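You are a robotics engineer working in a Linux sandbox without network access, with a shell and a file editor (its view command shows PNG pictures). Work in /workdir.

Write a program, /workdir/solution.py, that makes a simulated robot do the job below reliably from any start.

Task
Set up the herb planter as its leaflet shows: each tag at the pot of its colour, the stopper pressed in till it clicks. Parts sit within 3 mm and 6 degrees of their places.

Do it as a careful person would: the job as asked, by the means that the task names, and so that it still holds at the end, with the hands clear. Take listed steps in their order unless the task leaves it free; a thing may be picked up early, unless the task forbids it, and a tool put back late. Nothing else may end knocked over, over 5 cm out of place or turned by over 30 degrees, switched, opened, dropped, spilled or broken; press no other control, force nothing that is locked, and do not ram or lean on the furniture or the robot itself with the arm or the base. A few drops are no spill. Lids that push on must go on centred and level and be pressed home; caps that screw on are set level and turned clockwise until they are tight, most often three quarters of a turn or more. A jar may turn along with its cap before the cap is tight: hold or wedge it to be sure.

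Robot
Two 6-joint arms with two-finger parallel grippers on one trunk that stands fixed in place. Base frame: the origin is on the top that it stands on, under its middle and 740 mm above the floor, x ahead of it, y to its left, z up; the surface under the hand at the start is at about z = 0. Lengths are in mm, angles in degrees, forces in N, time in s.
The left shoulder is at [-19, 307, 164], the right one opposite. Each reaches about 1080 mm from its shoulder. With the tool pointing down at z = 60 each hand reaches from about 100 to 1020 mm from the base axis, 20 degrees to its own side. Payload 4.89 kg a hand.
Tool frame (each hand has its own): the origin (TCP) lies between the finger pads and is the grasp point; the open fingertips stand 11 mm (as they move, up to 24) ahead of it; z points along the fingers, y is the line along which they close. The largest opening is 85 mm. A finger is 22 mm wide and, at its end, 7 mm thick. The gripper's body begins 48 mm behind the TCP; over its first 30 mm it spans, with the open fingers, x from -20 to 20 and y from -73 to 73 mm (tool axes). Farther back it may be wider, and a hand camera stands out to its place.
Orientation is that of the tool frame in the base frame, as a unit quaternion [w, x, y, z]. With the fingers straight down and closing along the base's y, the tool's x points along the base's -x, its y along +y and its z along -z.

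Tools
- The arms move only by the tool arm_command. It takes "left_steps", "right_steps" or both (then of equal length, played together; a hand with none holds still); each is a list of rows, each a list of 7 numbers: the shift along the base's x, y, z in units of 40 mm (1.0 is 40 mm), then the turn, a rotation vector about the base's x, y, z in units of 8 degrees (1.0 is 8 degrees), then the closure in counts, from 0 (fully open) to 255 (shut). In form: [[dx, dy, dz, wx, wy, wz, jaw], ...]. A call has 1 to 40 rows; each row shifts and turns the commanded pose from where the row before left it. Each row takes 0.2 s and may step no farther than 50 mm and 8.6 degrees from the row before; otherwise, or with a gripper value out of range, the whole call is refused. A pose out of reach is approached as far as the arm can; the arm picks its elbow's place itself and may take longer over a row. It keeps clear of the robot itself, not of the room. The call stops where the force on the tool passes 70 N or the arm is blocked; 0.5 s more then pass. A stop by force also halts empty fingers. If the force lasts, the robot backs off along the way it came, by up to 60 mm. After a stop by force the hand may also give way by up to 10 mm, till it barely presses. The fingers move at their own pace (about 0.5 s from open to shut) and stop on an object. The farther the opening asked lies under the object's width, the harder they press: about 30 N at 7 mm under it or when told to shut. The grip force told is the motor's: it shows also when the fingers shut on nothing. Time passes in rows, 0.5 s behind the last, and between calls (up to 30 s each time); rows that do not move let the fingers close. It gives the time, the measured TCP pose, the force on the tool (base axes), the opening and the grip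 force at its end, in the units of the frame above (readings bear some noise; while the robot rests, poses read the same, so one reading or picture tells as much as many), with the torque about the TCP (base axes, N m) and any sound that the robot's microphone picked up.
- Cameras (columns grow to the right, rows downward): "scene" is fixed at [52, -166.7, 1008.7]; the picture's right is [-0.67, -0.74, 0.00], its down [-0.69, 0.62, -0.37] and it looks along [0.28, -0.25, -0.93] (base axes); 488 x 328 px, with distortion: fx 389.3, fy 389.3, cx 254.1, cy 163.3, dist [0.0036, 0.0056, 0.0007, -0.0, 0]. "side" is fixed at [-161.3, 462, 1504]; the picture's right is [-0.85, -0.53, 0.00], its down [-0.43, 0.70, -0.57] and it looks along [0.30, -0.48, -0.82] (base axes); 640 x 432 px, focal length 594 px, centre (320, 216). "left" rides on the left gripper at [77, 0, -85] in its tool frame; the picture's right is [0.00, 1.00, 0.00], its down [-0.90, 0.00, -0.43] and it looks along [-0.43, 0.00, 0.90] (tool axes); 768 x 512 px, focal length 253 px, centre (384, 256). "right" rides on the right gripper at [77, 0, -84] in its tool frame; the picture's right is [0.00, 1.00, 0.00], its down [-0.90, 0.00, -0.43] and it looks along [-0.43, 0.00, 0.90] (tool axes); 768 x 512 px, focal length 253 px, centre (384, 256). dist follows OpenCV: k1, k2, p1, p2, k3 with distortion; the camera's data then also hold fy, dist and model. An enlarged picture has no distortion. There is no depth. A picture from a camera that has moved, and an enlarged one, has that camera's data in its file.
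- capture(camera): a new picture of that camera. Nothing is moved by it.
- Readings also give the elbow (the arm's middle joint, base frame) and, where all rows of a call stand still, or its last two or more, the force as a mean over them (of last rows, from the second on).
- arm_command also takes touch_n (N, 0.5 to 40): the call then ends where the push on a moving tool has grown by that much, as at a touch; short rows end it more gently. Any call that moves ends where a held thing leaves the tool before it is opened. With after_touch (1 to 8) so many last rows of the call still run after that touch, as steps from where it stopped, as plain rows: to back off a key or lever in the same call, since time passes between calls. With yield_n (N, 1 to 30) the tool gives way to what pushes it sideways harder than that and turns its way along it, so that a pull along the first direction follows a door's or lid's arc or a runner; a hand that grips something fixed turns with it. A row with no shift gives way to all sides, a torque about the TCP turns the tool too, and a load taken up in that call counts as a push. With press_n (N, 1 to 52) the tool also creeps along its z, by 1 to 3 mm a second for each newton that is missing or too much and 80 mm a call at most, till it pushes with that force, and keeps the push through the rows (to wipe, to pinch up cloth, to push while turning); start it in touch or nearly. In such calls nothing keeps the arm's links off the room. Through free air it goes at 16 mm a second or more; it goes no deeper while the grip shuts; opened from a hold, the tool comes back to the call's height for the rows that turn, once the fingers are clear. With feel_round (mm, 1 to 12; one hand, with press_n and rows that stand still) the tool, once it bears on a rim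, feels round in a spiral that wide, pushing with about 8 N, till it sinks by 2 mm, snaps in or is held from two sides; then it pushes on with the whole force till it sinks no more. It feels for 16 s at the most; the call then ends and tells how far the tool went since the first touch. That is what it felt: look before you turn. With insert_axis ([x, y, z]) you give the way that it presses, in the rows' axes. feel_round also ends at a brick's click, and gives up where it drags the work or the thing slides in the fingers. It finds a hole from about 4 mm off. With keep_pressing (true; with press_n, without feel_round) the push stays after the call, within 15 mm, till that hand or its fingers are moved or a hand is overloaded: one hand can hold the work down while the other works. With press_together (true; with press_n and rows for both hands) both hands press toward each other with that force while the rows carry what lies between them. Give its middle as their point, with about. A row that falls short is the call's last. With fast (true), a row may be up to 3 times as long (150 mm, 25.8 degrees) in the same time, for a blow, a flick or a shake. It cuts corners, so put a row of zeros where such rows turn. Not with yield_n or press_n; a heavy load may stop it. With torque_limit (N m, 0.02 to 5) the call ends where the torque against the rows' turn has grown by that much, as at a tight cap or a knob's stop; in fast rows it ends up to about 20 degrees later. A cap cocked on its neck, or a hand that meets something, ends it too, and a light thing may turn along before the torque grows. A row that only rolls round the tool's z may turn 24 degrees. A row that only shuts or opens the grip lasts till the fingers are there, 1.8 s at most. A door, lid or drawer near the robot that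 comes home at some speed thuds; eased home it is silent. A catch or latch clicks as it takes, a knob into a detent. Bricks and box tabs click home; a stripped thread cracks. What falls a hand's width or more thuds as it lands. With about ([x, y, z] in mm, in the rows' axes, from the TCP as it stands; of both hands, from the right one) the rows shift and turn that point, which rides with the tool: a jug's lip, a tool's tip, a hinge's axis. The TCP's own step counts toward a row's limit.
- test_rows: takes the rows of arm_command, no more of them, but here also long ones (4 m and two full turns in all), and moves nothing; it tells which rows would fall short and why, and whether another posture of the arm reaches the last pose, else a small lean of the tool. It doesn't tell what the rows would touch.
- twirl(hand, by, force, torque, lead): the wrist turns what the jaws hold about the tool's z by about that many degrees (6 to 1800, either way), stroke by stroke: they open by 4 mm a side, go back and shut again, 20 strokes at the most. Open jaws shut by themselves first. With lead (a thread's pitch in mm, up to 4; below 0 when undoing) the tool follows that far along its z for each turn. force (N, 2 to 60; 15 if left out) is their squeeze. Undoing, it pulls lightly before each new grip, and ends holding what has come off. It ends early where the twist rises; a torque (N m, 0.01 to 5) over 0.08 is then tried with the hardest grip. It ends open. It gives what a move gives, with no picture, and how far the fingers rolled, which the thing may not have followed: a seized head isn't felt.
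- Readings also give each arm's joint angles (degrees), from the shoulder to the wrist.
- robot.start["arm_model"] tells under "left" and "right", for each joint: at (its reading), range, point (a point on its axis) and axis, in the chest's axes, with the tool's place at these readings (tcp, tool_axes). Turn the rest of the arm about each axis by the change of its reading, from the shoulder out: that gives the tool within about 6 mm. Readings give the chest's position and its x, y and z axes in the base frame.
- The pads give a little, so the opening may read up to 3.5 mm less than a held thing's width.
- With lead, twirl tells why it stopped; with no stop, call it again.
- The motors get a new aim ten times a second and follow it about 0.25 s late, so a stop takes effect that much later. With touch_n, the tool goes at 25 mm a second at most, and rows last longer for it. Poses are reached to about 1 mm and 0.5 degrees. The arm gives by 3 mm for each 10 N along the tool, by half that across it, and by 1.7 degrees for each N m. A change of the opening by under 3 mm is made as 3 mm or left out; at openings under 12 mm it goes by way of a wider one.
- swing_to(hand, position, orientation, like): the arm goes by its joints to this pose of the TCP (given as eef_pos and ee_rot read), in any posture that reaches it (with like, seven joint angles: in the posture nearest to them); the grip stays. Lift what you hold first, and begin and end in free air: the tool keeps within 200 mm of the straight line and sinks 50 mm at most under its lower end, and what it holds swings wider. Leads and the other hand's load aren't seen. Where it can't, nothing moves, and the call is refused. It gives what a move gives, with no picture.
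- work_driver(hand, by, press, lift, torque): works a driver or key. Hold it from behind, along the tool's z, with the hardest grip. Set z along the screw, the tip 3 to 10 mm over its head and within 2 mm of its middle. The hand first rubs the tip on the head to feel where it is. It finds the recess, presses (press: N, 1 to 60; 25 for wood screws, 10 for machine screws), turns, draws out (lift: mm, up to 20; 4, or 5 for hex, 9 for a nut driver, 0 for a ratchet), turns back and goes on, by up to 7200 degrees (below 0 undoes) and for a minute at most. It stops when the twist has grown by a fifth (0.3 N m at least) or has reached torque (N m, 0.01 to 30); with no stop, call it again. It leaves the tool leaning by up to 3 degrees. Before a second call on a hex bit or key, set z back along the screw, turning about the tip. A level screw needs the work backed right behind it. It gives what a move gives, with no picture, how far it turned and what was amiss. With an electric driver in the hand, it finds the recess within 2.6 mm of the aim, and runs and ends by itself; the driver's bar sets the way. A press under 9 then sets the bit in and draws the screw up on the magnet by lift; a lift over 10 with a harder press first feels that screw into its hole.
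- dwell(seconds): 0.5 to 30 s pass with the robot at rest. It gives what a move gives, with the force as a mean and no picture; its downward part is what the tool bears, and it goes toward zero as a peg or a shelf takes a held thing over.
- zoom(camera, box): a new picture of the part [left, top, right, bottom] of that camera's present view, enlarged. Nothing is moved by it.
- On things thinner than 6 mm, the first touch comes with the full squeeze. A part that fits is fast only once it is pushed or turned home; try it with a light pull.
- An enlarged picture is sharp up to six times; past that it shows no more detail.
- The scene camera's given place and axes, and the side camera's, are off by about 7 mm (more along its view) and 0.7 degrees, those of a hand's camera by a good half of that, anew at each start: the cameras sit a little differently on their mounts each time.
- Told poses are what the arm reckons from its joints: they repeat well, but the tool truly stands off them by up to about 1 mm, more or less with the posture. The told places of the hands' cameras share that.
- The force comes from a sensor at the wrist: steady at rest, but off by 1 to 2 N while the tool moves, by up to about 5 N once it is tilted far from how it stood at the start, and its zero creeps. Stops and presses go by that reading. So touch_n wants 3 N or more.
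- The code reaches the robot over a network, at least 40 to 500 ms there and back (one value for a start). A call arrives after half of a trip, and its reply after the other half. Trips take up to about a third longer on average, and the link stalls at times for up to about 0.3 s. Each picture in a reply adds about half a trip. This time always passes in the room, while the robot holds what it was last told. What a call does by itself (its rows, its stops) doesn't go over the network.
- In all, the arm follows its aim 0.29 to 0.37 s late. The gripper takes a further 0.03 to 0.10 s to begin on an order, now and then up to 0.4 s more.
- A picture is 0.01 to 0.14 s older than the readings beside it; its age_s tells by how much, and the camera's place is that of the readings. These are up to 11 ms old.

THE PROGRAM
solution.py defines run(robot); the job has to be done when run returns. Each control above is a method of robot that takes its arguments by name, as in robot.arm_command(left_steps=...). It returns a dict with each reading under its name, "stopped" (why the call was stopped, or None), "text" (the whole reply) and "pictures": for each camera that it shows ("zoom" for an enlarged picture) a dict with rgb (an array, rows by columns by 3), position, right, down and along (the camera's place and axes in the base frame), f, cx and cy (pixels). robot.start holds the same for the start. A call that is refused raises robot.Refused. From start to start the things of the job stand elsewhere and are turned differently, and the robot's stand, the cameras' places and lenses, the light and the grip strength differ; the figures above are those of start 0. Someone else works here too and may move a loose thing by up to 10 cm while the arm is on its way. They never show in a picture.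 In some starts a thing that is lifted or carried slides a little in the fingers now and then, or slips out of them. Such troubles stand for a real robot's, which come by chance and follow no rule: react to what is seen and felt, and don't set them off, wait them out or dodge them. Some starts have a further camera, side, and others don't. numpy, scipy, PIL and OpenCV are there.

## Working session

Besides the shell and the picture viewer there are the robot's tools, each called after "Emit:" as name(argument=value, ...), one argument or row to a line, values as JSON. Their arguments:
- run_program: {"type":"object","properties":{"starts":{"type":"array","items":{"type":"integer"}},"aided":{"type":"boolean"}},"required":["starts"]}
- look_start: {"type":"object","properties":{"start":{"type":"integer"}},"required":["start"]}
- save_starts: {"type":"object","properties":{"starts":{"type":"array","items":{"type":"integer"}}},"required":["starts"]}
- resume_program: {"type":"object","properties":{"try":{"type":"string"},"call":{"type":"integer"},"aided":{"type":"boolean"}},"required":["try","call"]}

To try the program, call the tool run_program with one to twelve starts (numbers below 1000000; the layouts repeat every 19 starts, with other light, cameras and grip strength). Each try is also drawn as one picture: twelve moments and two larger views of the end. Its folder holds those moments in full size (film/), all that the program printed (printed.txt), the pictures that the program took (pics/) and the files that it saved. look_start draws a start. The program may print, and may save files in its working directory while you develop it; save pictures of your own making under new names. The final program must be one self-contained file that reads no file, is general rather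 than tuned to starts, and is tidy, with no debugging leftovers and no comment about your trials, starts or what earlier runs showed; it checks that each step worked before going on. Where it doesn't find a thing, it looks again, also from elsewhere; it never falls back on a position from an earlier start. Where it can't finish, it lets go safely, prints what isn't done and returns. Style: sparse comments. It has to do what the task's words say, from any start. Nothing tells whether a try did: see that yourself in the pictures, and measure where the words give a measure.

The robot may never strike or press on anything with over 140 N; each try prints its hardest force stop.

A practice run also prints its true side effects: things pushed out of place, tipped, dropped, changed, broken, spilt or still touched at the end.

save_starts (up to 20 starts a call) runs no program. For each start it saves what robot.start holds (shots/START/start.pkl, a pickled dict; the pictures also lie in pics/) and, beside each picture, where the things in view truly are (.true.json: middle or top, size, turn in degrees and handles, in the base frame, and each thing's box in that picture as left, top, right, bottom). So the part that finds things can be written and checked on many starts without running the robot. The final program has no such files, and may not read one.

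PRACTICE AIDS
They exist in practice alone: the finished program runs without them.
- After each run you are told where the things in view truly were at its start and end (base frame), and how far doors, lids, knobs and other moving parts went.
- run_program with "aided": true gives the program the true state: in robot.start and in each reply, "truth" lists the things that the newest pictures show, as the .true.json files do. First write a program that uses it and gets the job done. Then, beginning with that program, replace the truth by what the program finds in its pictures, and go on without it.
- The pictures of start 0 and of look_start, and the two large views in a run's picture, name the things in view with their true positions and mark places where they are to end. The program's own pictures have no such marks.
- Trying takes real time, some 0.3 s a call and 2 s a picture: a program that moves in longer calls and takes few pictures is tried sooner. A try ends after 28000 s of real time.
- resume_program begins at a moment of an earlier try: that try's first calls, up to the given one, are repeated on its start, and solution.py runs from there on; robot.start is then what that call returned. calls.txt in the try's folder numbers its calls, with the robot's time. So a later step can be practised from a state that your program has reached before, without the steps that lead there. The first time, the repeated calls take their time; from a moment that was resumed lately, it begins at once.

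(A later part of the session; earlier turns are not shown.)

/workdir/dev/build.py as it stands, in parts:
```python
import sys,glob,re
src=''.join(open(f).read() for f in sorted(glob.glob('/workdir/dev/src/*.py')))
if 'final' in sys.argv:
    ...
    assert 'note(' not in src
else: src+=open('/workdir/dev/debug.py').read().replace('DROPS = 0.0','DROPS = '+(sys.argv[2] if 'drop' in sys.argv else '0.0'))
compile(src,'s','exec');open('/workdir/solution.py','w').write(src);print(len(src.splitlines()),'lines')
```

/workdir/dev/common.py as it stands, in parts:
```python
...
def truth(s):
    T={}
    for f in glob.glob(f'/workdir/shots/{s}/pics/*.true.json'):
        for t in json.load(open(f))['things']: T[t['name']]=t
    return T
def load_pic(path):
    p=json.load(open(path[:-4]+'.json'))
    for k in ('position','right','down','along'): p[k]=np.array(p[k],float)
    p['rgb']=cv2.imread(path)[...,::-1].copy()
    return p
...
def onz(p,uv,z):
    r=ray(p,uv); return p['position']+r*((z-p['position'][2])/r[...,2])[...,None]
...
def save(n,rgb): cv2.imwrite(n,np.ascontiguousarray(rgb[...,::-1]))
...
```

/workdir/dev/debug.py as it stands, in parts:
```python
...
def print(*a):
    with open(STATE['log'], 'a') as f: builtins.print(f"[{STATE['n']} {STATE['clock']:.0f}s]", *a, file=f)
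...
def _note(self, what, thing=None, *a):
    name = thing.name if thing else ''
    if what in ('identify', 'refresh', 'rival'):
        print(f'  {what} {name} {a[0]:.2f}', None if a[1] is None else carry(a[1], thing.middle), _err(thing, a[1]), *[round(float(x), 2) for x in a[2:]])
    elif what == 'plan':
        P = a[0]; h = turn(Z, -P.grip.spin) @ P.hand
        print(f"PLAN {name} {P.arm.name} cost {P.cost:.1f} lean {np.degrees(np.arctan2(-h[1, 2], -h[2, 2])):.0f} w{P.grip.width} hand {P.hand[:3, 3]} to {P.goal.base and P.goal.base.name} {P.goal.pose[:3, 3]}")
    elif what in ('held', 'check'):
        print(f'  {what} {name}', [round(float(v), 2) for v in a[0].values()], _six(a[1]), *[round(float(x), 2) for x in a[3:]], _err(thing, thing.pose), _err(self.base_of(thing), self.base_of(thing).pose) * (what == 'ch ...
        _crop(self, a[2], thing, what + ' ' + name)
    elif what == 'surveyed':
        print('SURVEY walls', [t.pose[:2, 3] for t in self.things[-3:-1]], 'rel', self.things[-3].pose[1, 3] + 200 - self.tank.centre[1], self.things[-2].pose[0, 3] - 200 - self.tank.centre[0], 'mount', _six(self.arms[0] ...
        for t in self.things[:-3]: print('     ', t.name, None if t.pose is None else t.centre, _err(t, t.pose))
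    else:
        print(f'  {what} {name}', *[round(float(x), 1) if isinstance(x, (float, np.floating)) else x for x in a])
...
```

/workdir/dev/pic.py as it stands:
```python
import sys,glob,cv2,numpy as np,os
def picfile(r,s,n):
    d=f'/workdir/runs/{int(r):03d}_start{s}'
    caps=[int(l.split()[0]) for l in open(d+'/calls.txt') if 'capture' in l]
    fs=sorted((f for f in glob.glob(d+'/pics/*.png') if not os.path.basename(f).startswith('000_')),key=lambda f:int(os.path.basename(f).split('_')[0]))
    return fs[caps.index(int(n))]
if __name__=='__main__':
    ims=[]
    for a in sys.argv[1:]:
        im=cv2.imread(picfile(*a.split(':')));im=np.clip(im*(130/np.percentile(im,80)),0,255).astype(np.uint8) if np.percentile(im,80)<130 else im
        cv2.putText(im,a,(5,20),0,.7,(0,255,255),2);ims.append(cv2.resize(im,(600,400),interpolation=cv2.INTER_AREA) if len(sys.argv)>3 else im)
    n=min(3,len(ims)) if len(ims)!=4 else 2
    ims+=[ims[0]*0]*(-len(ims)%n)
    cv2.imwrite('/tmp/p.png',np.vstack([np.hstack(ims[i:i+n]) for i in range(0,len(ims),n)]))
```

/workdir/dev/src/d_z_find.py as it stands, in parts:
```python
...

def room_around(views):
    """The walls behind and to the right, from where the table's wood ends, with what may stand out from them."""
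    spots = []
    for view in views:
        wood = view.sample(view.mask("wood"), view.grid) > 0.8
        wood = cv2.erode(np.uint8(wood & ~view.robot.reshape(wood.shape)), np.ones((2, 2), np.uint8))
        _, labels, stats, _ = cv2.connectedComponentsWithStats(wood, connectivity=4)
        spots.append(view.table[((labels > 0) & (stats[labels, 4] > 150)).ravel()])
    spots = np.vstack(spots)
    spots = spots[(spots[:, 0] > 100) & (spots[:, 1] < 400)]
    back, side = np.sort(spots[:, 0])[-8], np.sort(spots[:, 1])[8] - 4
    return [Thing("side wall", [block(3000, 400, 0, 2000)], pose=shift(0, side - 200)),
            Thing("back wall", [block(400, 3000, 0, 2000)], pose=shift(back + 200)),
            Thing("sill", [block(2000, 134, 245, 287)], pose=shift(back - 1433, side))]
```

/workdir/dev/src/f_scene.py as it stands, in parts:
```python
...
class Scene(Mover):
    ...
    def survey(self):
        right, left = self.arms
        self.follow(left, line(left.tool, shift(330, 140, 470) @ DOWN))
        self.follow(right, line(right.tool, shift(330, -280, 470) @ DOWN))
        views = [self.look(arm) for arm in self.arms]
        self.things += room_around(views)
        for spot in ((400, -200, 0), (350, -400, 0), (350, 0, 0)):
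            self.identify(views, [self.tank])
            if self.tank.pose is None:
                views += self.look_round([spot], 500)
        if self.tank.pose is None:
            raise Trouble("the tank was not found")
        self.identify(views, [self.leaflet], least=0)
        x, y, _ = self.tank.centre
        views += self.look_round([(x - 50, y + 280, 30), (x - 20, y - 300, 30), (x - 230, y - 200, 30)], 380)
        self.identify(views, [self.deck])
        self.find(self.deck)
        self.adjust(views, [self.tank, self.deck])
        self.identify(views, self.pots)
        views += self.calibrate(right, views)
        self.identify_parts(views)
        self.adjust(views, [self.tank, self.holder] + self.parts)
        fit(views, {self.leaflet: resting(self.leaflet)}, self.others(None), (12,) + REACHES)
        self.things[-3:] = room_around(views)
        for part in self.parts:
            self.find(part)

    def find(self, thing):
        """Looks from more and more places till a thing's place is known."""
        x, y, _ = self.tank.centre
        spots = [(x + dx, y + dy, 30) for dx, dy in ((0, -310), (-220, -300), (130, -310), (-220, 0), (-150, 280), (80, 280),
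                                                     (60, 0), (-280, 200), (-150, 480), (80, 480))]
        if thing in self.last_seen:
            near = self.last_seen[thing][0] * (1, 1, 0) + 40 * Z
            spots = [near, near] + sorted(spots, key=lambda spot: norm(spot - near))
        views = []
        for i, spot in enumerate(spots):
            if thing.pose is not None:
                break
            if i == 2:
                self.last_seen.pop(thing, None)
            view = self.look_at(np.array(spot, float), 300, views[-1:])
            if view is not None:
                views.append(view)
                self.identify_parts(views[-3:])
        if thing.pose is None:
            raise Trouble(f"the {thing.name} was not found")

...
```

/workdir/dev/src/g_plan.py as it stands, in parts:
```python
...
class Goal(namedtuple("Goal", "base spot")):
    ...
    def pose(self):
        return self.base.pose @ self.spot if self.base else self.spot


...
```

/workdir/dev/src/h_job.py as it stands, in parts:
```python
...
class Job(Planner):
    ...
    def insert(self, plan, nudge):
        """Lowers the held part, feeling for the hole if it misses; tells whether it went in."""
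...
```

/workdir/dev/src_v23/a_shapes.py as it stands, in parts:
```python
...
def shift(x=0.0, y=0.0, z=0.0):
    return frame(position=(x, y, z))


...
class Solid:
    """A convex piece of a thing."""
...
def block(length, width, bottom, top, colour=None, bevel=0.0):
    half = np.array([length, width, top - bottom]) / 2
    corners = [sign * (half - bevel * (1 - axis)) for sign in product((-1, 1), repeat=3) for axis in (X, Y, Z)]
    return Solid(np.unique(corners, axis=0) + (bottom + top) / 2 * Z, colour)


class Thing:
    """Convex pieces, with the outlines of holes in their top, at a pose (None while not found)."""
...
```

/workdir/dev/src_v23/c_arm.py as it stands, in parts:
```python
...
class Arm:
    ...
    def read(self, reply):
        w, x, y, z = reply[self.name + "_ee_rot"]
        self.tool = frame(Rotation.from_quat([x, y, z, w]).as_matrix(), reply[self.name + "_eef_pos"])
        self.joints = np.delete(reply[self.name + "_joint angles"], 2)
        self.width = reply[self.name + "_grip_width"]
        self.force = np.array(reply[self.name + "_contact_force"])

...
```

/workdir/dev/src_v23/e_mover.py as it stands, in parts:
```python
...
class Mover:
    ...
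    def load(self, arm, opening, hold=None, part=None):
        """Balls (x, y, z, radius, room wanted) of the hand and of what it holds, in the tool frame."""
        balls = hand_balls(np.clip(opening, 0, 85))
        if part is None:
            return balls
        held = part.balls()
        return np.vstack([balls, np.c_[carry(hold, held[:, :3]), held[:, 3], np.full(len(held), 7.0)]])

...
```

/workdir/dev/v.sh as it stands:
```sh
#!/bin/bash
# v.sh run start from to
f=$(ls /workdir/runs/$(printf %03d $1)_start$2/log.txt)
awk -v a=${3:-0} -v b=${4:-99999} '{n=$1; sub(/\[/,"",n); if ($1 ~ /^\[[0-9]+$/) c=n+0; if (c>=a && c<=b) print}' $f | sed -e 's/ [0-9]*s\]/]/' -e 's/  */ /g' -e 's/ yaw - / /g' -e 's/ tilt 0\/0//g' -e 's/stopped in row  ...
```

View /workdir/runs/025_start72/film/09_810s.png

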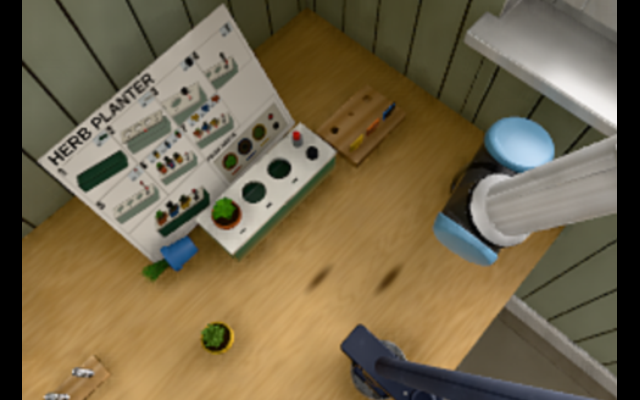

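```bash
cd /workdir && python - <<'E'
import sys; sys.path.insert(0,'dev')
from common import *
import os
N={'planter deck','filler stopper','gauge tube','gauge float','orange basil pot','blue chive pot','yellow thyme pot','orange basil tag','blue chive tag','yellow thyme tag','planter tank','planter parts holder','herb planter leaflet'}
for s in sorted(map(int,os.listdir('shots'))):
    T=truth(s)
    tk=T.get('planter tank',{}).get('centre')
    print(s,tk,[(n,t.get('centre') or t.get('top'),t.get('size')) for n,t in T.items() if n not in N])
E
python - <<'E'
import pickle
D=pickle.load(open('/workdir/runs/025_start72/rec.pkl','rb'))
seen={}
for name,k,q in D['rec']:
    if isinstance(q,dict) and q.get('truth'):
        T=q['truth']; T=T['things'] if isinstance(T,dict) else T
        for t in T: seen[t['name']]=t
for n,t in seen.items(): print(n,t.get('centre'),t.get('size'))
E
```

```text
0 [433.0, -360.0, 34.0] [('return spring', [428.0, 157.0, 40.0], [14.0, 14.0, 56.0]), ('spring holder', [428.0, 130.0, 16.0], [100.0, 50.0, 32.0]), ('post cap', [333.0, 125.0, 10.0], [18.0, 18.0, 20.0])]
1 [383.0, -210.0, 34.0] [('return spring', [378.0, 307.0, 40.0], [14.0, 14.0, 56.0]), ('spring holder', [378.0, 280.0, 16.0], [100.0, 50.0, 32.0])]
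2 [433.0, -160.0, 34.0] [('return spring', [428.0, 303.0, 40.0], [14.0, 14.0, 56.0])]
3 [433.0, -160.0, 34.0] [('return spring', [428.0, 303.0, 40.0], [14.0, 14.0, 56.0])]
4 [383.0, -210.0, 34.0] []
5 [433.0, -160.0, 34.0] []
6 [433.0, -160.0, 34.0] [('return spring', [428.0, 303.0, 40.0], [14.0, 14.0, 56.0])]
7 [433.0, -260.0, 34.0] [('return spring', [428.0, 257.0, 40.0], [14.0, 14.0, 56.0]), ('spring holder', [428.0, 230.0, 16.0], [100.0, 50.0, 32.0]), ('post cap', [333.0, 225.0, 10.0], [18.0, 18.0, 20.0])]
8 [433.0, -160.0, 34.0] []
9 [383.0, -110.0, 34.0] []
10 [433.0, -160.0, 34.0] [('return spring', [428.0, 303.0, 40.0], [14.0, 14.0, 56.0])]
11 [383.0, -110.0, 34.0] []
12 [433.0, -160.0, 34.0] [('return spring', [428.0, 303.0, 40.0], [14.0, 14.0, 56.0])]
13 [383.0, -110.0, 34.0] []
14 [383.0, -210.0, 34.0] [('return spring', [378.0, 253.0, 40.0], [14.0, 14.0, 56.0]), ('spring holder', [378.0, 280.0, 16.0], [100.0, 50.0, 32.0])]
15 [383.0, -110.0, 34.0] []
16 [383.0, -110.0, 34.0] []
17 [383.0, -110.0, 34.0] []
18 [433.0, -260.0, 34.0] [('return spring', [428.0, 257.0, 40.0], [14.0, 14.0, 56.0]), ('spring holder', [428.0, 230.0, 16.0], [100.0, 50.0, 32.0]), ('post cap', [333.0, 225.0, 10.0], [18.0, 18.0, 20.0])]
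planter deck [383.0, -110.0, 70.0] [290.0, 102.0, 17.0]
orange basil pot [393.0, -11.0, 80.0] [56.0, 56.0, 92.0]
orange basil tag [331.0, -369.0, 27.0] [40.0, 5.0, 44.0]
blue chive pot [427.0, 116.0, 27.0] [56.0, 56.0, 114.0]
blue chive tag [331.0, -424.0, 27.0] [40.0, 5.0, 44.0]
yellow thyme pot [247.0, 155.0, 44.0] [56.0, 56.0, 88.0]
yellow thyme tag [331.0, -314.0, 27.0] [40.0, 5.0, 44.0]
gauge tube [404.0, -216.0, 69.0] [22.0, 22.0, 62.0]
gauge float [405.0, -215.0, 80.0] [14.0, 14.0, 72.0]
filler stopper [364.0, -216.0, 81.0] [25.0, 25.0, 24.0]
planter parts holder [362.0, -369.0, 12.0] [170.0, 120.0, 23.0]
planter tank [383.0, -110.0, 34.0] [290.0, 102.0, 68.0]
return spring [378.0, 407.0, 40.0] [14.0, 14.0, 56.0]
post cap [283.0, 375.0, 10.0] [18.0, 18.0, 20.0]
herb planter leaflet [559.0, -59.0, 133.0] [420.0, 193.0, 265.0]
spring holder [378.0, 380.0, 16.0] [100.0, 50.0, 32.0]
palm grip [213.0, 390.0, 17.0] [40.0, 40.0, 34.0]
```

View /workdir/start0/pics/000_side.png

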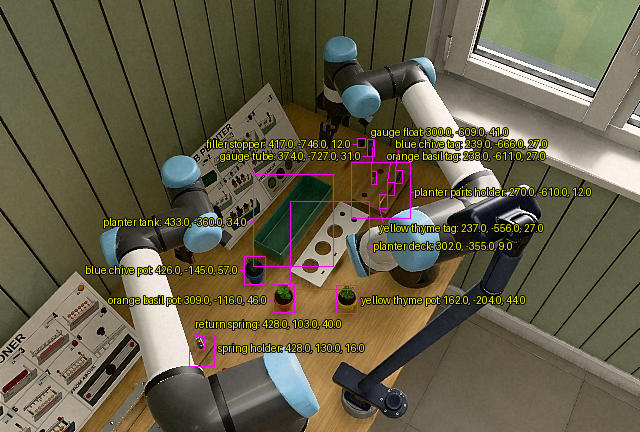

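```bash
cd /workdir && python - <<'E'
import pickle,glob,numpy as np
from collections import defaultdict
N={'planter deck','filler stopper','gauge tube','gauge float','orange basil pot','blue chive pot','yellow thyme pot','orange basil tag','blue chive tag','yellow thyme tag','planter tank','planter parts holder','herb planter leaflet'}
R=defaultdict(set)
for f in glob.glob('/workdir/runs/02[2-5]_start*/rec.pkl'):
    D=pickle.load(open(f,'rb'));seen={}
    for name,k,q in D['rec']:
        if isinstance(q,dict) and q.get('truth'):
            T=q['truth']; T=T['things'] if isinstance(T,dict) else T
            for t in T:
                if t['name']=='planter tank': tk=np.array(t['centre'])
                if t['name'] not in N: seen[(t['name'],tuple(t['centre']))]=t
    for (n,c),t in seen.items(): R[n,tuple(t['size'])].add((round(c[0]-tk[0],-1),round(c[1]-tk[1],-1),c[2]))
for k,v in R.items(): print(k,sorted(v))
E
grep capture runs/025_start72/calls.txt | head -5
```

```text
('return spring', (14.0, 14.0, 56.0)) [(np.float64(-10.0), np.float64(470.0), 40.0), (np.float64(-10.0), np.float64(520.0), 40.0), (np.float64(-0.0), np.float64(460.0), 40.0), (np.float64(-0.0), np.float64(520.0), 40.0)]
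('post cap', (18.0, 18.0, 20.0)) [(np.float64(-100.0), np.float64(480.0), 10.0), (np.float64(-100.0), np.float64(490.0), 10.0), (np.float64(-100.0), np.float64(540.0), 10.0)]
('spring holder', (100.0, 50.0, 32.0)) [(np.float64(-10.0), np.float64(500.0), 16.0), (np.float64(-0.0), np.float64(490.0), 16.0)]
('palm grip', (40.0, 40.0, 34.0)) [(np.float64(-170.0), np.float64(500.0), 17.0), (np.float64(-160.0), np.float64(500.0), 17.0)]
('cup plate', (260.0, 38.0, 10.0)) [(np.float64(-180.0), np.float64(740.0), 5.0)]
3 4.9 s capture
4 5.1 s capture
7 14.8 s capture
9 20.2 s capture
11 26.4 s capture
```

```bash
cd /workdir && python dev/pic.py 25:72:4 25:72:320 && python -c "
import cv2;print(cv2.imread('/tmp/p.png').shape)"
```

```text
(512, 1536, 3)
```

View /tmp/p.png

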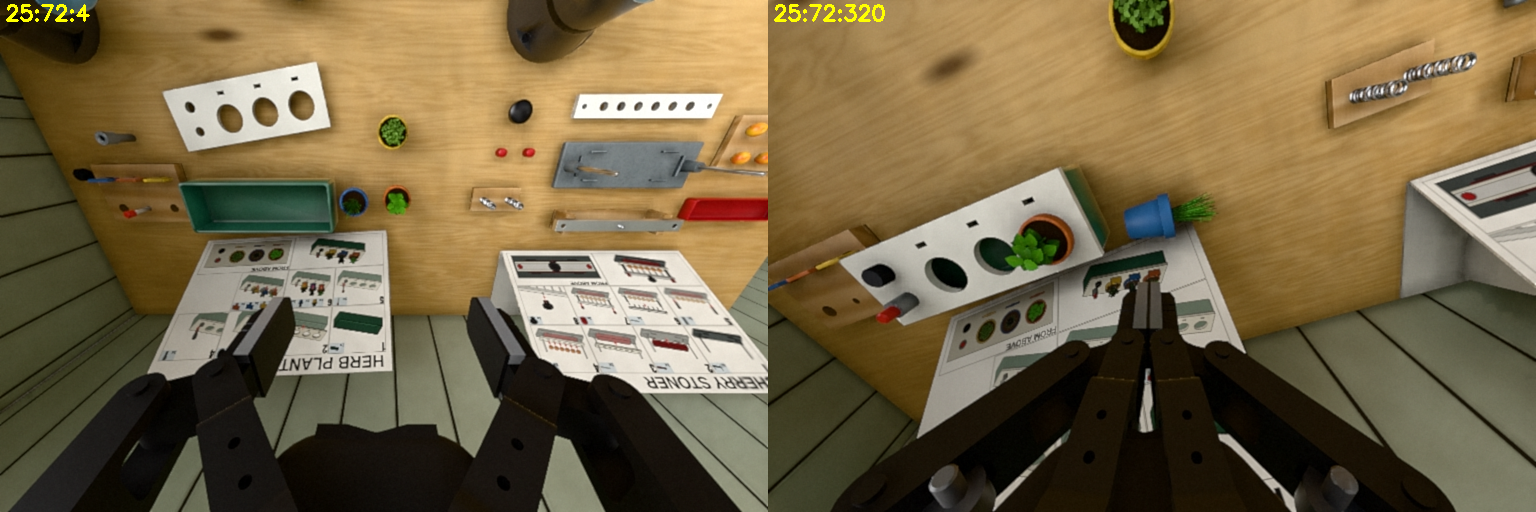

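```bash
cd /workdir && cat dev/pic.py; python - <<'E'
import sys; sys.path.insert(0,'dev')
from common import *; from pic import picfile
p=load_pic(picfile(25,72,4))
b=onz(p,(577,170),8); print('base',b)
for z in (100,120,140,160,180): print(z,onz(p,(617,173),z))
b=onz(p,(690,166),8); print('base2',b)
for uv in ((560,142),(552,187),(700,142),(680,187),(501,251),(472,187),(472,211),(509,111),(555,232),(578,94)): print(uv,onz(p,uv,0))
save('/tmp/p.png',cv2.resize(p['rgb'][70:400,440:768],None,fx=3,fy=3,interpolation=cv2.INTER_CUBIC))
E
```

```text
import sys,glob,cv2,numpy as np,os
def picfile(r,s,n):
    d=f'/workdir/runs/{int(r):03d}_start{s}'
    caps=[int(l.split()[0]) for l in open(d+'/calls.txt') if 'capture' in l]
    fs=sorted((f for f in glob.glob(d+'/pics/*.png') if not os.path.basename(f).startswith('000_')),key=lambda f:int(os.path.basename(f).split('_')[0]))
    return fs[caps.index(int(n))]
if __name__=='__main__':
    ims=[]
    for a in sys.argv[1:]:
        im=cv2.imread(picfile(*a.split(':')));im=np.clip(im*(130/np.percentile(im,80)),0,255).astype(np.uint8) if np.percentile(im,80)<130 else im
        cv2.putText(im,a,(5,20),0,.7,(0,255,255),2);ims.append(cv2.resize(im,(600,400),interpolation=cv2.INTER_AREA) if len(sys.argv)>3 else im)
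    n=min(3,len(ims)) if len(ims)!=4 else 2
    ims+=[ims[0]*0]*(-len(ims)%n)
    cv2.imwrite('/tmp/p.png',np.vstack([np.hstack(ims[i:i+n]) for i in range(0,len(ims),n)]))
base [316.2131413  536.86173677   8.        ]
100 [310.29512619 540.21074229 100.        ]
120 [307.737458   522.53000393 120.        ]
140 [305.17978981 504.84926557 140.        ]
160 [302.62212162 487.16852721 160.        ]
180 [300.06445343 469.48778885 180.        ]
base2 [308.24778722 765.46805835   8.        ]
(560, 142) [263.92050143 491.20326021   0.        ]
(552, 187) [351.94796871 500.46207972   0.        ]
(700, 142) [263.67654856 770.97011383   0.        ]
(680, 187) [351.76500926 775.42642712   0.        ]
(501, 251) [502.61770202 421.1134824    0.        ]
(472, 187) [352.06219859 328.78936923   0.        ]
(472, 211) [404.60882294 336.70328644   0.        ]
(509, 111) [210.2015141  377.88936646   0.        ]
(555, 232) [454.23175913 536.75189964   0.        ]
(578, 94) [182.60125911 500.24862156   0.        ]
```

View /tmp/p.png

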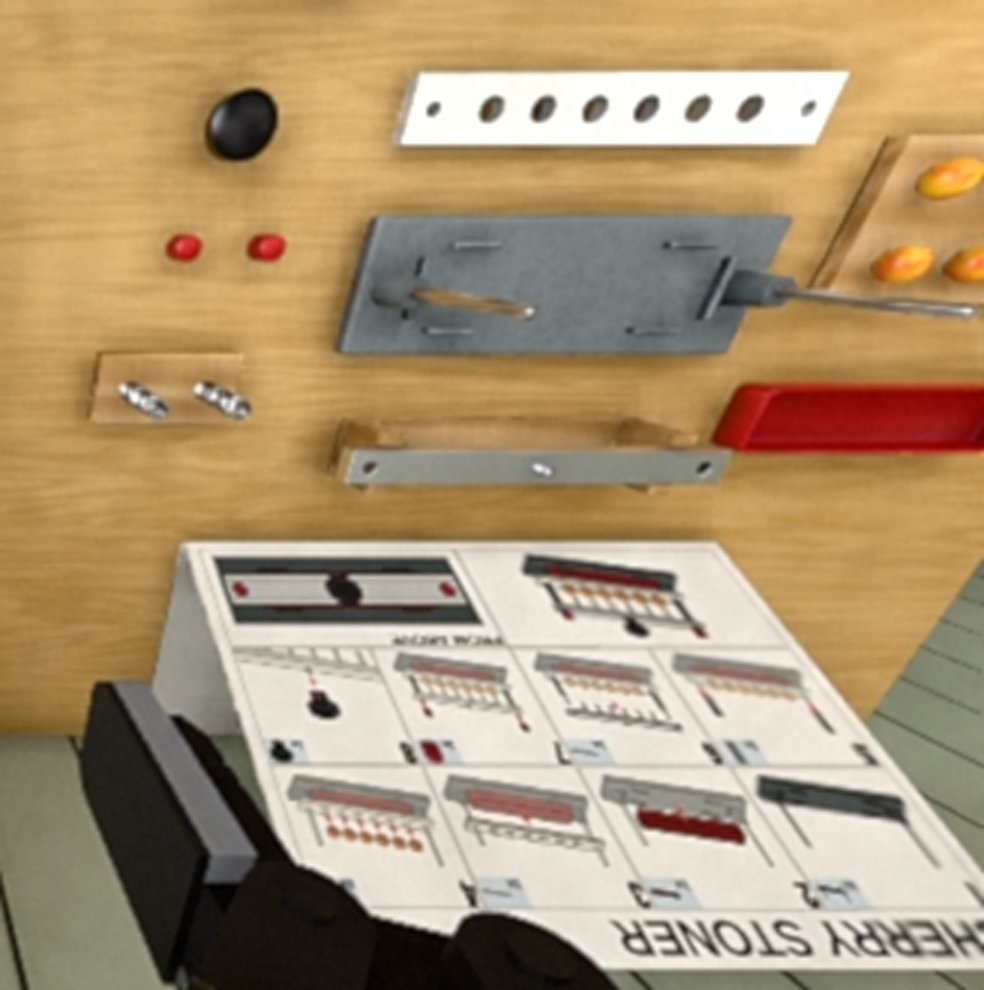

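```bash
cd /workdir && dev/v.sh 25 74 | grep -E "DROP|PLAN|Fitting|shove|Setting" | cut -c1-130; echo; dev/v.sh 25 73 70 110 | cut -c1-150; dev/v.sh 25 73 0 18 | tail -15; cat dev/tdrop.py dev/tds.py
```

```text
[17] PLAN deck right cost 1.1 lean -0 w21 hand [5. 9. 34.3] to tank [382.7 -109.4 60.9]
[41] PLAN stopper left cost 7.3 lean -100 w24 hand [0. -19.8 13. ] to None [200. -209.5 12.2]
[58] DROP stopper 2
[58] Fitting the stopper: what the hand held has slipped out
[68] PLAN stopper right cost 8.5 lean -120 w24 hand [0. -19.6 12.1] to None [200. -209.5 12.2]
[94] PLAN stopper left cost 2.7 lean -60 w24 hand [0. -17.5 32.4] to deck [363.1 -216.1 68.7]
[116] PLAN gauge tube left cost 0.4 lean -10 w22 hand [0. -3.1 74.1] to deck [404.4 -215.7 37.4]
[126] DROP gauge tube 5
[126] Fitting the gauge tube: what the hand held has slipped out
[136] PLAN gauge tube left cost 0.4 lean 10 w22 hand [0. 3.1 74.1] to deck [404.4 -215.7 37.4]
[154] PLAN float left cost 0.9 lean -10 w14 hand [0. -2.9 86.3] to deck [403.6 -216.3 43.6]
[164] DROP float 1
[164] Fitting the float: what the hand held has slipped out
[174] PLAN float left cost 0.9 lean 10 w14 hand [0. 2.9 86.3] to deck [403.6 -216.3 43.6]
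[192] PLAN basil pot left cost 1.1 lean -0 w56 hand [0. 0. 66.9] to deck [392.1 -9.8 33.6]
[202] DROP basil pot 6
[202] Fitting the basil pot: what the hand held has slipped out
[212] PLAN basil pot right cost 2.4 lean -60 w56 hand [0. -11.1 64.5] to deck [392.1 -9.8 33.6]
[231] PLAN chive pot right cost 1.0 lean -0 w56 hand [0. 0. 66.9] to deck [392.7 -78.9 33.2]
[241] DROP chive pot 4
[241] Fitting the chive pot: what the hand held has slipped out
[251] PLAN chive pot left cost 1.1 lean -0 w56 hand [0. 0. 66.9] to deck [392.7 -78.9 33.2]
[270] PLAN thyme pot left cost 1.7 lean -10 w56 hand [0. -2.1 67.8] to deck [391.7 -149.6 33.1]
[280] DROP thyme pot 4
[280] Fitting the thyme pot: what the hand held has slipped out
[290] PLAN thyme pot left cost 2.8 lean 20 w56 hand [0. 4.9 69.4] to deck [391.7 -149.6 33.1]
[308] PLAN thyme tag left cost 0.9 lean -0 w40 hand [0. 0. 54.1] to deck [349.6 -149.6 59.6]
[318] DROP thyme tag 1
[318] Fitting the thyme tag: what the hand held has slipped out
[328] PLAN thyme tag left cost 1.3 lean -20 w40 hand [0. -5.9 53.5] to deck [349.6 -149.6 59.6]
[346] PLAN basil tag left cost 1.3 lean -0 w40 hand [0. 0. 54.1] to deck [349.8 -10.1 59.3]
[356] DROP basil tag 5
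[356] Fitting the basil tag: what the hand held has slipped out
[366] shove basil tag right [-76.6 64.3 0. ] 45.3
[382] PLAN basil tag left cost 14.9 lean -90 w40 hand [0. -22.6 40.5] to None [200. -209.5 2.4]
[392] Fitting the basil tag: the fingers did not get around the basil tag
[398] PLAN basil tag left cost 16.0 lean -90 w40 hand [0. -22.6 40.5] to None [200. -209.5 2.4]
[406] Fitting the basil tag: the fingers did not get around the basil tag
[412] PLAN basil tag left cost 17.7 lean -90 w40 hand [0. -22.6 40.5] to None [200. -209.5 2.4]
[437] PLAN basil tag left cost 6.9 lean -50 w40 hand [0. -21.7 47.1] to deck [349.8 -10.1 59.3]
[456] PLAN chive tag left cost 3.1 lean -30 w5 hand [23.5 -0. 54.2] to deck [349.7 -80.1 59.4]
[467] DROP chive tag 2
[467] Fitting the chive tag: what the hand held has slipped out
[477] PLAN chive tag left cost 4.6 lean -30 w5 hand [23.5 -0. 54.2] to deck [349.7 -80.1 59.4]

[73] refresh gauge tube 0.74 [247.7 -484.7 31. ] | err [0.7 -0.7 -0. ]
[76] refresh gauge tube 0.86 [247.5 -484.6 31. ] | err [0.5 -0.6 0. ]
[77] closed gauge tube 21.8
[79] DROP gauge tube 3
[79] >> the held thing left the tool ['heard: thud']
[79] Fitting the gauge tube: what the hand held has slipped out
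[83] identify gauge tube 0.21 [138.1 -462.7 31. ] | err [-8.9 -14.7 21. ] tilt 0/86
[89] identify gauge tube 0.41 [146. -447.6 10.3] | err [1. -0.6 0.3] tilt 86/86
[89] check gauge tube [0.71] [206.2 -240. -29.6 79.6 38.6 41.4] | err [0.9 -0.6 0.3] tilt 86/86 | err [0.2 -0.6 -0.5] yaw 0.1
[89] Fitting the gauge tube: no hand gets at the gauge tube
[95] identify gauge tube 0.43 [145.3 -447. 10.2] | err [0.3 -0. 0.2] tilt 86/86
[95] check gauge tube [0.76] [205.3 -241.1 -29.7 79.3 39.4 42.2] | err [0.3 -0. 0.2] tilt 86/86 | err [0.2 -0.6 -0.5] yaw 0.1
[95] Fitting the gauge tube: no hand gets at the gauge tube
[101] identify gauge tube 0.40 [145.3 -446.9 10.2] | err [0.3 0.1 0.2] tilt 86/86
[101] check gauge tube [0.75] [205.2 -241. -29.7 79.3 39.4 42.2] | err [0.3 0. 0.2] tilt 86/86 | err [0.2 -0.6 -0.5] yaw 0.1
[101] Fitting the gauge tube: no hand gets at the gauge tube
[107] identify gauge tube 0.30 [139.2 -455.7 10.3] | err [-5.8 -8.7 0.3] tilt 86/86
[107] check gauge tube [0.76] [205.3 -241.1 -29.7 79.3 39.5 42.3] | err [0.3 -0.1 0.2] tilt 86/86 | err [0.2 -0.6 -0.5] yaw 0.1
[107] Fitting the gauge tube: no hand gets at the gauge tube
[17] SURVEY walls [array([0. , -750.8]), array([899.5, 0. ])] rel -440.33291419890895 315.2015962355796 mount [-0.9 0.6 3. 0.1 -0.1 0. ]
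[17] tank [384.3 -110.5 34.5] | err [1.3 -0.5 0.5] yaw -0.1
[17] leaflet [586.7 -82. 132.5] | err [3.7 0. -0.5] yaw 0.1
[17] holder [346.3 -380.7 11.5] | err [1.3 -0.7 -0.5] yaw 0.2
[17] deck [198.3 -117.9 8.2] | err [1.3 -0.9 -0.8] yaw -0.1
[17] stopper [417. -419. 12.] | err [1. 0. -0.]
[17] gauge tube [249.3 -485. 31. ] | err [2.3 -1. 0. ]
[17] float [376.2 -382.5 41. ] | err [1.2 -0.5 0. ]
[17] basil pot [439.5 258. 45.9] | err [1.5 1. -0.1]
[17] chive pot [413.9 174. 56.9] | err [1.9 1. -0.1]
[17] thyme pot [201.6 108.5 44. ] | err [0.6 -0.5 -0. ]
[17] thyme tag [317.1 -324.5 27. ] | err [2.1 -0.5 -0. ] yaw 0.1
[17] basil tag [314.7 -379.5 27. ] | err [1.7 -1.5 -0. ] yaw 0.4
[17] chive tag [311.6 -434.2 27. ] | err [1.6 -1.2 -0. ] yaw 1.0
[17] PLAN deck right cost 0.9 lean -0 w21 hand [5. 9. 34.3] to tank [384.3 -110.5 61. ]
exec(open('/workdir/dev/plib.py').read())
from multiprocessing import Pool
from mock import Mock
np.set_printoptions(suppress=True,precision=0,linewidth=170)
def setup(seed,k=None):
    rng=np.random.default_rng(seed);s=int(rng.integers(19));k0=int(rng.integers(1,10));k=k or k0
    M=Mock(s,globals());J=Job(M);T={NAMES[t['name']]:t for t in M.T if t['name'] in NAMES}
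    T.update({k:v for k,v in load(s+19 if s else 38)['log'][-1]['truth'].items() if k not in T})
    for t in J.things: t.pose=tpose(T[t.name],t)
    tx,ty,_=J.tank.centre
    J.things+=[Thing('wall',[block(3000,400,0,2000)],pose=shift(0,ty-638)),Thing('back',[block(400,3000,0,2000)],pose=shift(tx+505)),Thing('sill',[block(2000,134,245,287)],pose=shift(tx+305-1433,ty-438))]
    for a in J.arms: a.calibrated=True
    for p in J.parts[:k]: p.pose=J.seat(p);p.fitted=True
    p=J.parts[k];c=p.centre;pts=np.vstack([x.points for x in p.solids]);B=p.balls()
    for i in range(1000):
        lean=p.leans[0] if rng.random()<.85 else 180
        spot=c+rng.normal(size=3)*(65 if p in J.pots else 40)
        level=23 if over(J.holder,spot) else 78 if over(J.deck,spot) else 0
        R=turn(Z,rng.uniform(0,360))@turn(X,lean)
        pose=shift(*spot[:2]-carry(R,p.middle)[:2],level-carry(R,pts)[:,2].min())@R
        P=np.vstack([carry(pose,pts),carry(pose,B[:,:3])])
        if spot[0]>30 and min(t.distance(P).min() for t in J.others(p))>-.3 and ball_gaps(P[None],np.vstack([MAST]+[a.balls()[:2] for a in J.arms])).min()>0: break
    p.pose=pose
    return J,p,s,lean,level
def one(seed):
    J,p,s,lean,level=setup(seed,K);out=[];t0=time.time();c=p.centre;tx,ty,_=J.tank.centre
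    head=f"{seed} L{s} {p.name} lean {lean} lvl {level} at {c[:2]} wall {c[1]-ty+438:.0f} yaw {np.degrees(np.arctan2(p.pose[1,2],p.pose[0,2])):.0f}:"
    for step in range(5):
        P=J.choose(p)
        if not P:
            t1=time.time()
            try: arm,park,tool,move=J.plan_shove(p)
            except Trouble: out.append('FAIL');break
            out.append(f"shove {arm.name[0]} {move[:2]} {tilt(tool@DOWN):.0f} t{time.time()-t1:.0f}");f0=J.floor(p,p.pose);p.pose=shift(*move)@p.pose;p.pose=shift(z=J.floor(p,p.pose)-f0)@p.pose;continue
        h=turn(Z,-P.grip.spin)@P.hand
        out.append(f"{P.arm.name[0]} {P.cost:.1f} {np.degrees(np.arctan2(-h[1,2],-h[2,2])):.0f} w{P.grip.width} ->{P.goal.base and P.goal.base.name}")
        if P.goal.base is J.deck: break
        p.pose=P.goal.pose
    print(head,' | '.join(out),f't{time.time()-t0:.0f}',flush=True)
if __name__=='__main__':
    K=int(os.environ.get('K',0)) or None
    seeds=range(int(sys.argv[1]),int(sys.argv[2])) if sys.argv[1]!='-' else [int(a) for a in sys.argv[2:]]
    Pool(2).map(one,seeds,1)
import sys;A=sys.argv[1:];__name__='x'
exec(open('/workdir/dev/tdrop.py').read())
for seed in map(int,A):
    J,p,s,lean,level=setup(seed)
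    S=J.slides(p);print(seed,p.name,p.centre,'open',round(J.openness(p,0*X),1),'slides',[(m[:2],round(J.openness(p,m),1)) for m in S[:5]],len(S))
    old=J.room;log=[]
    def room(arm,joints,load,skip=(),*a,**k):
        r=old(arm,joints,load,skip,*a,**k)
        if len(r)>12 or len(load)==len(hand_balls(0)):
            names=[t.name for t in J.standing() if t not in skip]+['fixed','own','low'];b=r[r.min(1).argmax()]
            log.append((arm.name[0],len(r),round(b.min(),1),[(n,round(float(x),1)) for n,x in zip(names,b) if x<.4][:3] if b.max()>-9 else 'unreach'))
        return r
    J.slides=lambda p:S[:3];J.room=room
    try: print(J.plan_shove(p)[3])
    except Trouble: pass
    for l in log:
        if l[2]<=.3: print('    ',*l)
```

```bash
cd /workdir && cp -r dev/src dev/src_v25 && python - <<'E'
import re
def sub(f,a,b,n=1):
    s=open('dev/src/'+f).read(); assert s.count(a)>=1,(f,a); assert n==0 or s.count(a)==n,(f,a,s.count(a)); open('dev/src/'+f,'w').write(s.replace(a,b))
sub('d_z_find.py','''def room_around(views):
    """The walls behind and to the right, from where the table's wood ends, with what may stand out from them."""
''','''def surroundings(back, side):
    """The walls behind and to the right, a window sill, and the far end of the bench, which holds other work."""
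    stand = Solid([(x, y, z) for y in (965, 2000) for x, z in ((-200, 0), (0, 275), (0, 0))], "mixed")
    benches = [Solid(list(product((x, 0), (y, 2000), (0, z))), "mixed") for x, y, z in ((-510, 872, 70), (-400, 1035, 160))]
    return [Thing("side wall", [block(3000, 400, 0, 2000)], pose=shift(0, side - 200)),
            Thing("back wall", [block(400, 3000, 0, 2000)], pose=shift(back + 200)),
            Thing("sill", [block(2000, 134, 245, 287)], pose=shift(back - 1433, side)),
            Thing("other work", benches + [stand], pose=shift(back, side))]


def table_ends(views):
    """Where the table's wood ends, behind and to the right."""
''')
sub('d_z_find.py','''    back, side = np.sort(spots[:, 0])[-8], np.sort(spots[:, 1])[8] - 4
    return [Thing("side wall", [block(3000, 400, 0, 2000)], pose=shift(0, side - 200)),
            Thing("back wall", [block(400, 3000, 0, 2000)], pose=shift(back + 200)),
            Thing("sill", [block(2000, 134, 245, 287)], pose=shift(back - 1433, side))]
''','''    return np.sort(spots[:, 0])[-8], np.sort(spots[:, 1])[8] - 4
''')
sub('f_scene.py','self.things += room_around(views)','self.things += surroundings(*table_ends(views))')
sub('f_scene.py','self.things[-3:] = room_around(views)','self.things[-4:] = surroundings(*table_ends(views))')
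sub('f_scene.py','(60, 0), (-280, 200), (-150, 480), (80, 480))','(60, 0), (-280, 200), (-150, 400), (80, 400))')
s=open('dev/debug.py').read()
s=s.replace("self.things[-3:-1]","self.things[-4:-2]").replace("self.things[-3].pose[1, 3]","self.things[-4].pose[1, 3]").replace("self.things[-2].pose[0, 3]","self.things[-3].pose[0, 3]").replace("self.things[:-3]","self.things[:-4]")
open('dev/debug.py','w').write(s)
E
grep -n "side wall\|'wall'\|sill" dev/*.py | cut -c1-150; grep -h "SURVEY" runs/02[1-5]_start*/log.txt | awk '{print $(NF-9), $0}' | sed -e 's/.*rel \([-0-9]*\)[0-9.]* \([0-9]*\).*/\1 \2/' | tr '\n' ';'
```

```text
dev/collect.py:24:        M.things+=[Thing('wall',[block(3000,400,0,2000)],pose=shift(0,wy-200)),Thing('back',[block(400,3000,0,2000)],pose=shift(bx+2
dev/collect.py:25:                   Thing('sill',[block(2000,140,240,290)],pose=shift(bx-1420,wy))]
dev/tdd.py:21:        if t.name=='sill': continue
dev/tdiag.py:9:J.things+=[Thing('wall',[block(3000,400,0,2000)],pose=shift(0,ty-638)),Thing('back',[block(400,3000,0,2000)],pose=shift(tx+505)),Thing(
dev/tdrop.py:11:    J.things+=[Thing('wall',[block(3000,400,0,2000)],pose=shift(0,ty-638)),Thing('back',[block(400,3000,0,2000)],pose=shift(tx+505)),T
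dev/tplan.py:11:    J.things+=[Thing('wall',[block(3000,400,0,2000)],pose=shift(0,ty-638)),Thing('back',[block(400,3000,0,2000)],pose=shift(tx+505)),T
-432 308;-434 307;-434 302;-433 307;-436 312;-440 315;-433 315;-434 308;-439 315;-428 308;-433 311;-434 308;-430 310;-438 309;-435 308;-439 313;-435 313;-430 314;-437 315;-436 309;-430 317;-436 309;-433 312;-435 312;-435 314;-443 312;-437 315;-429 317;-435 310;-436 314;-443 312;-438 313;-439 311;-428 308;-436 310;-440 315;-438 310;-440 314;-430 309;
```

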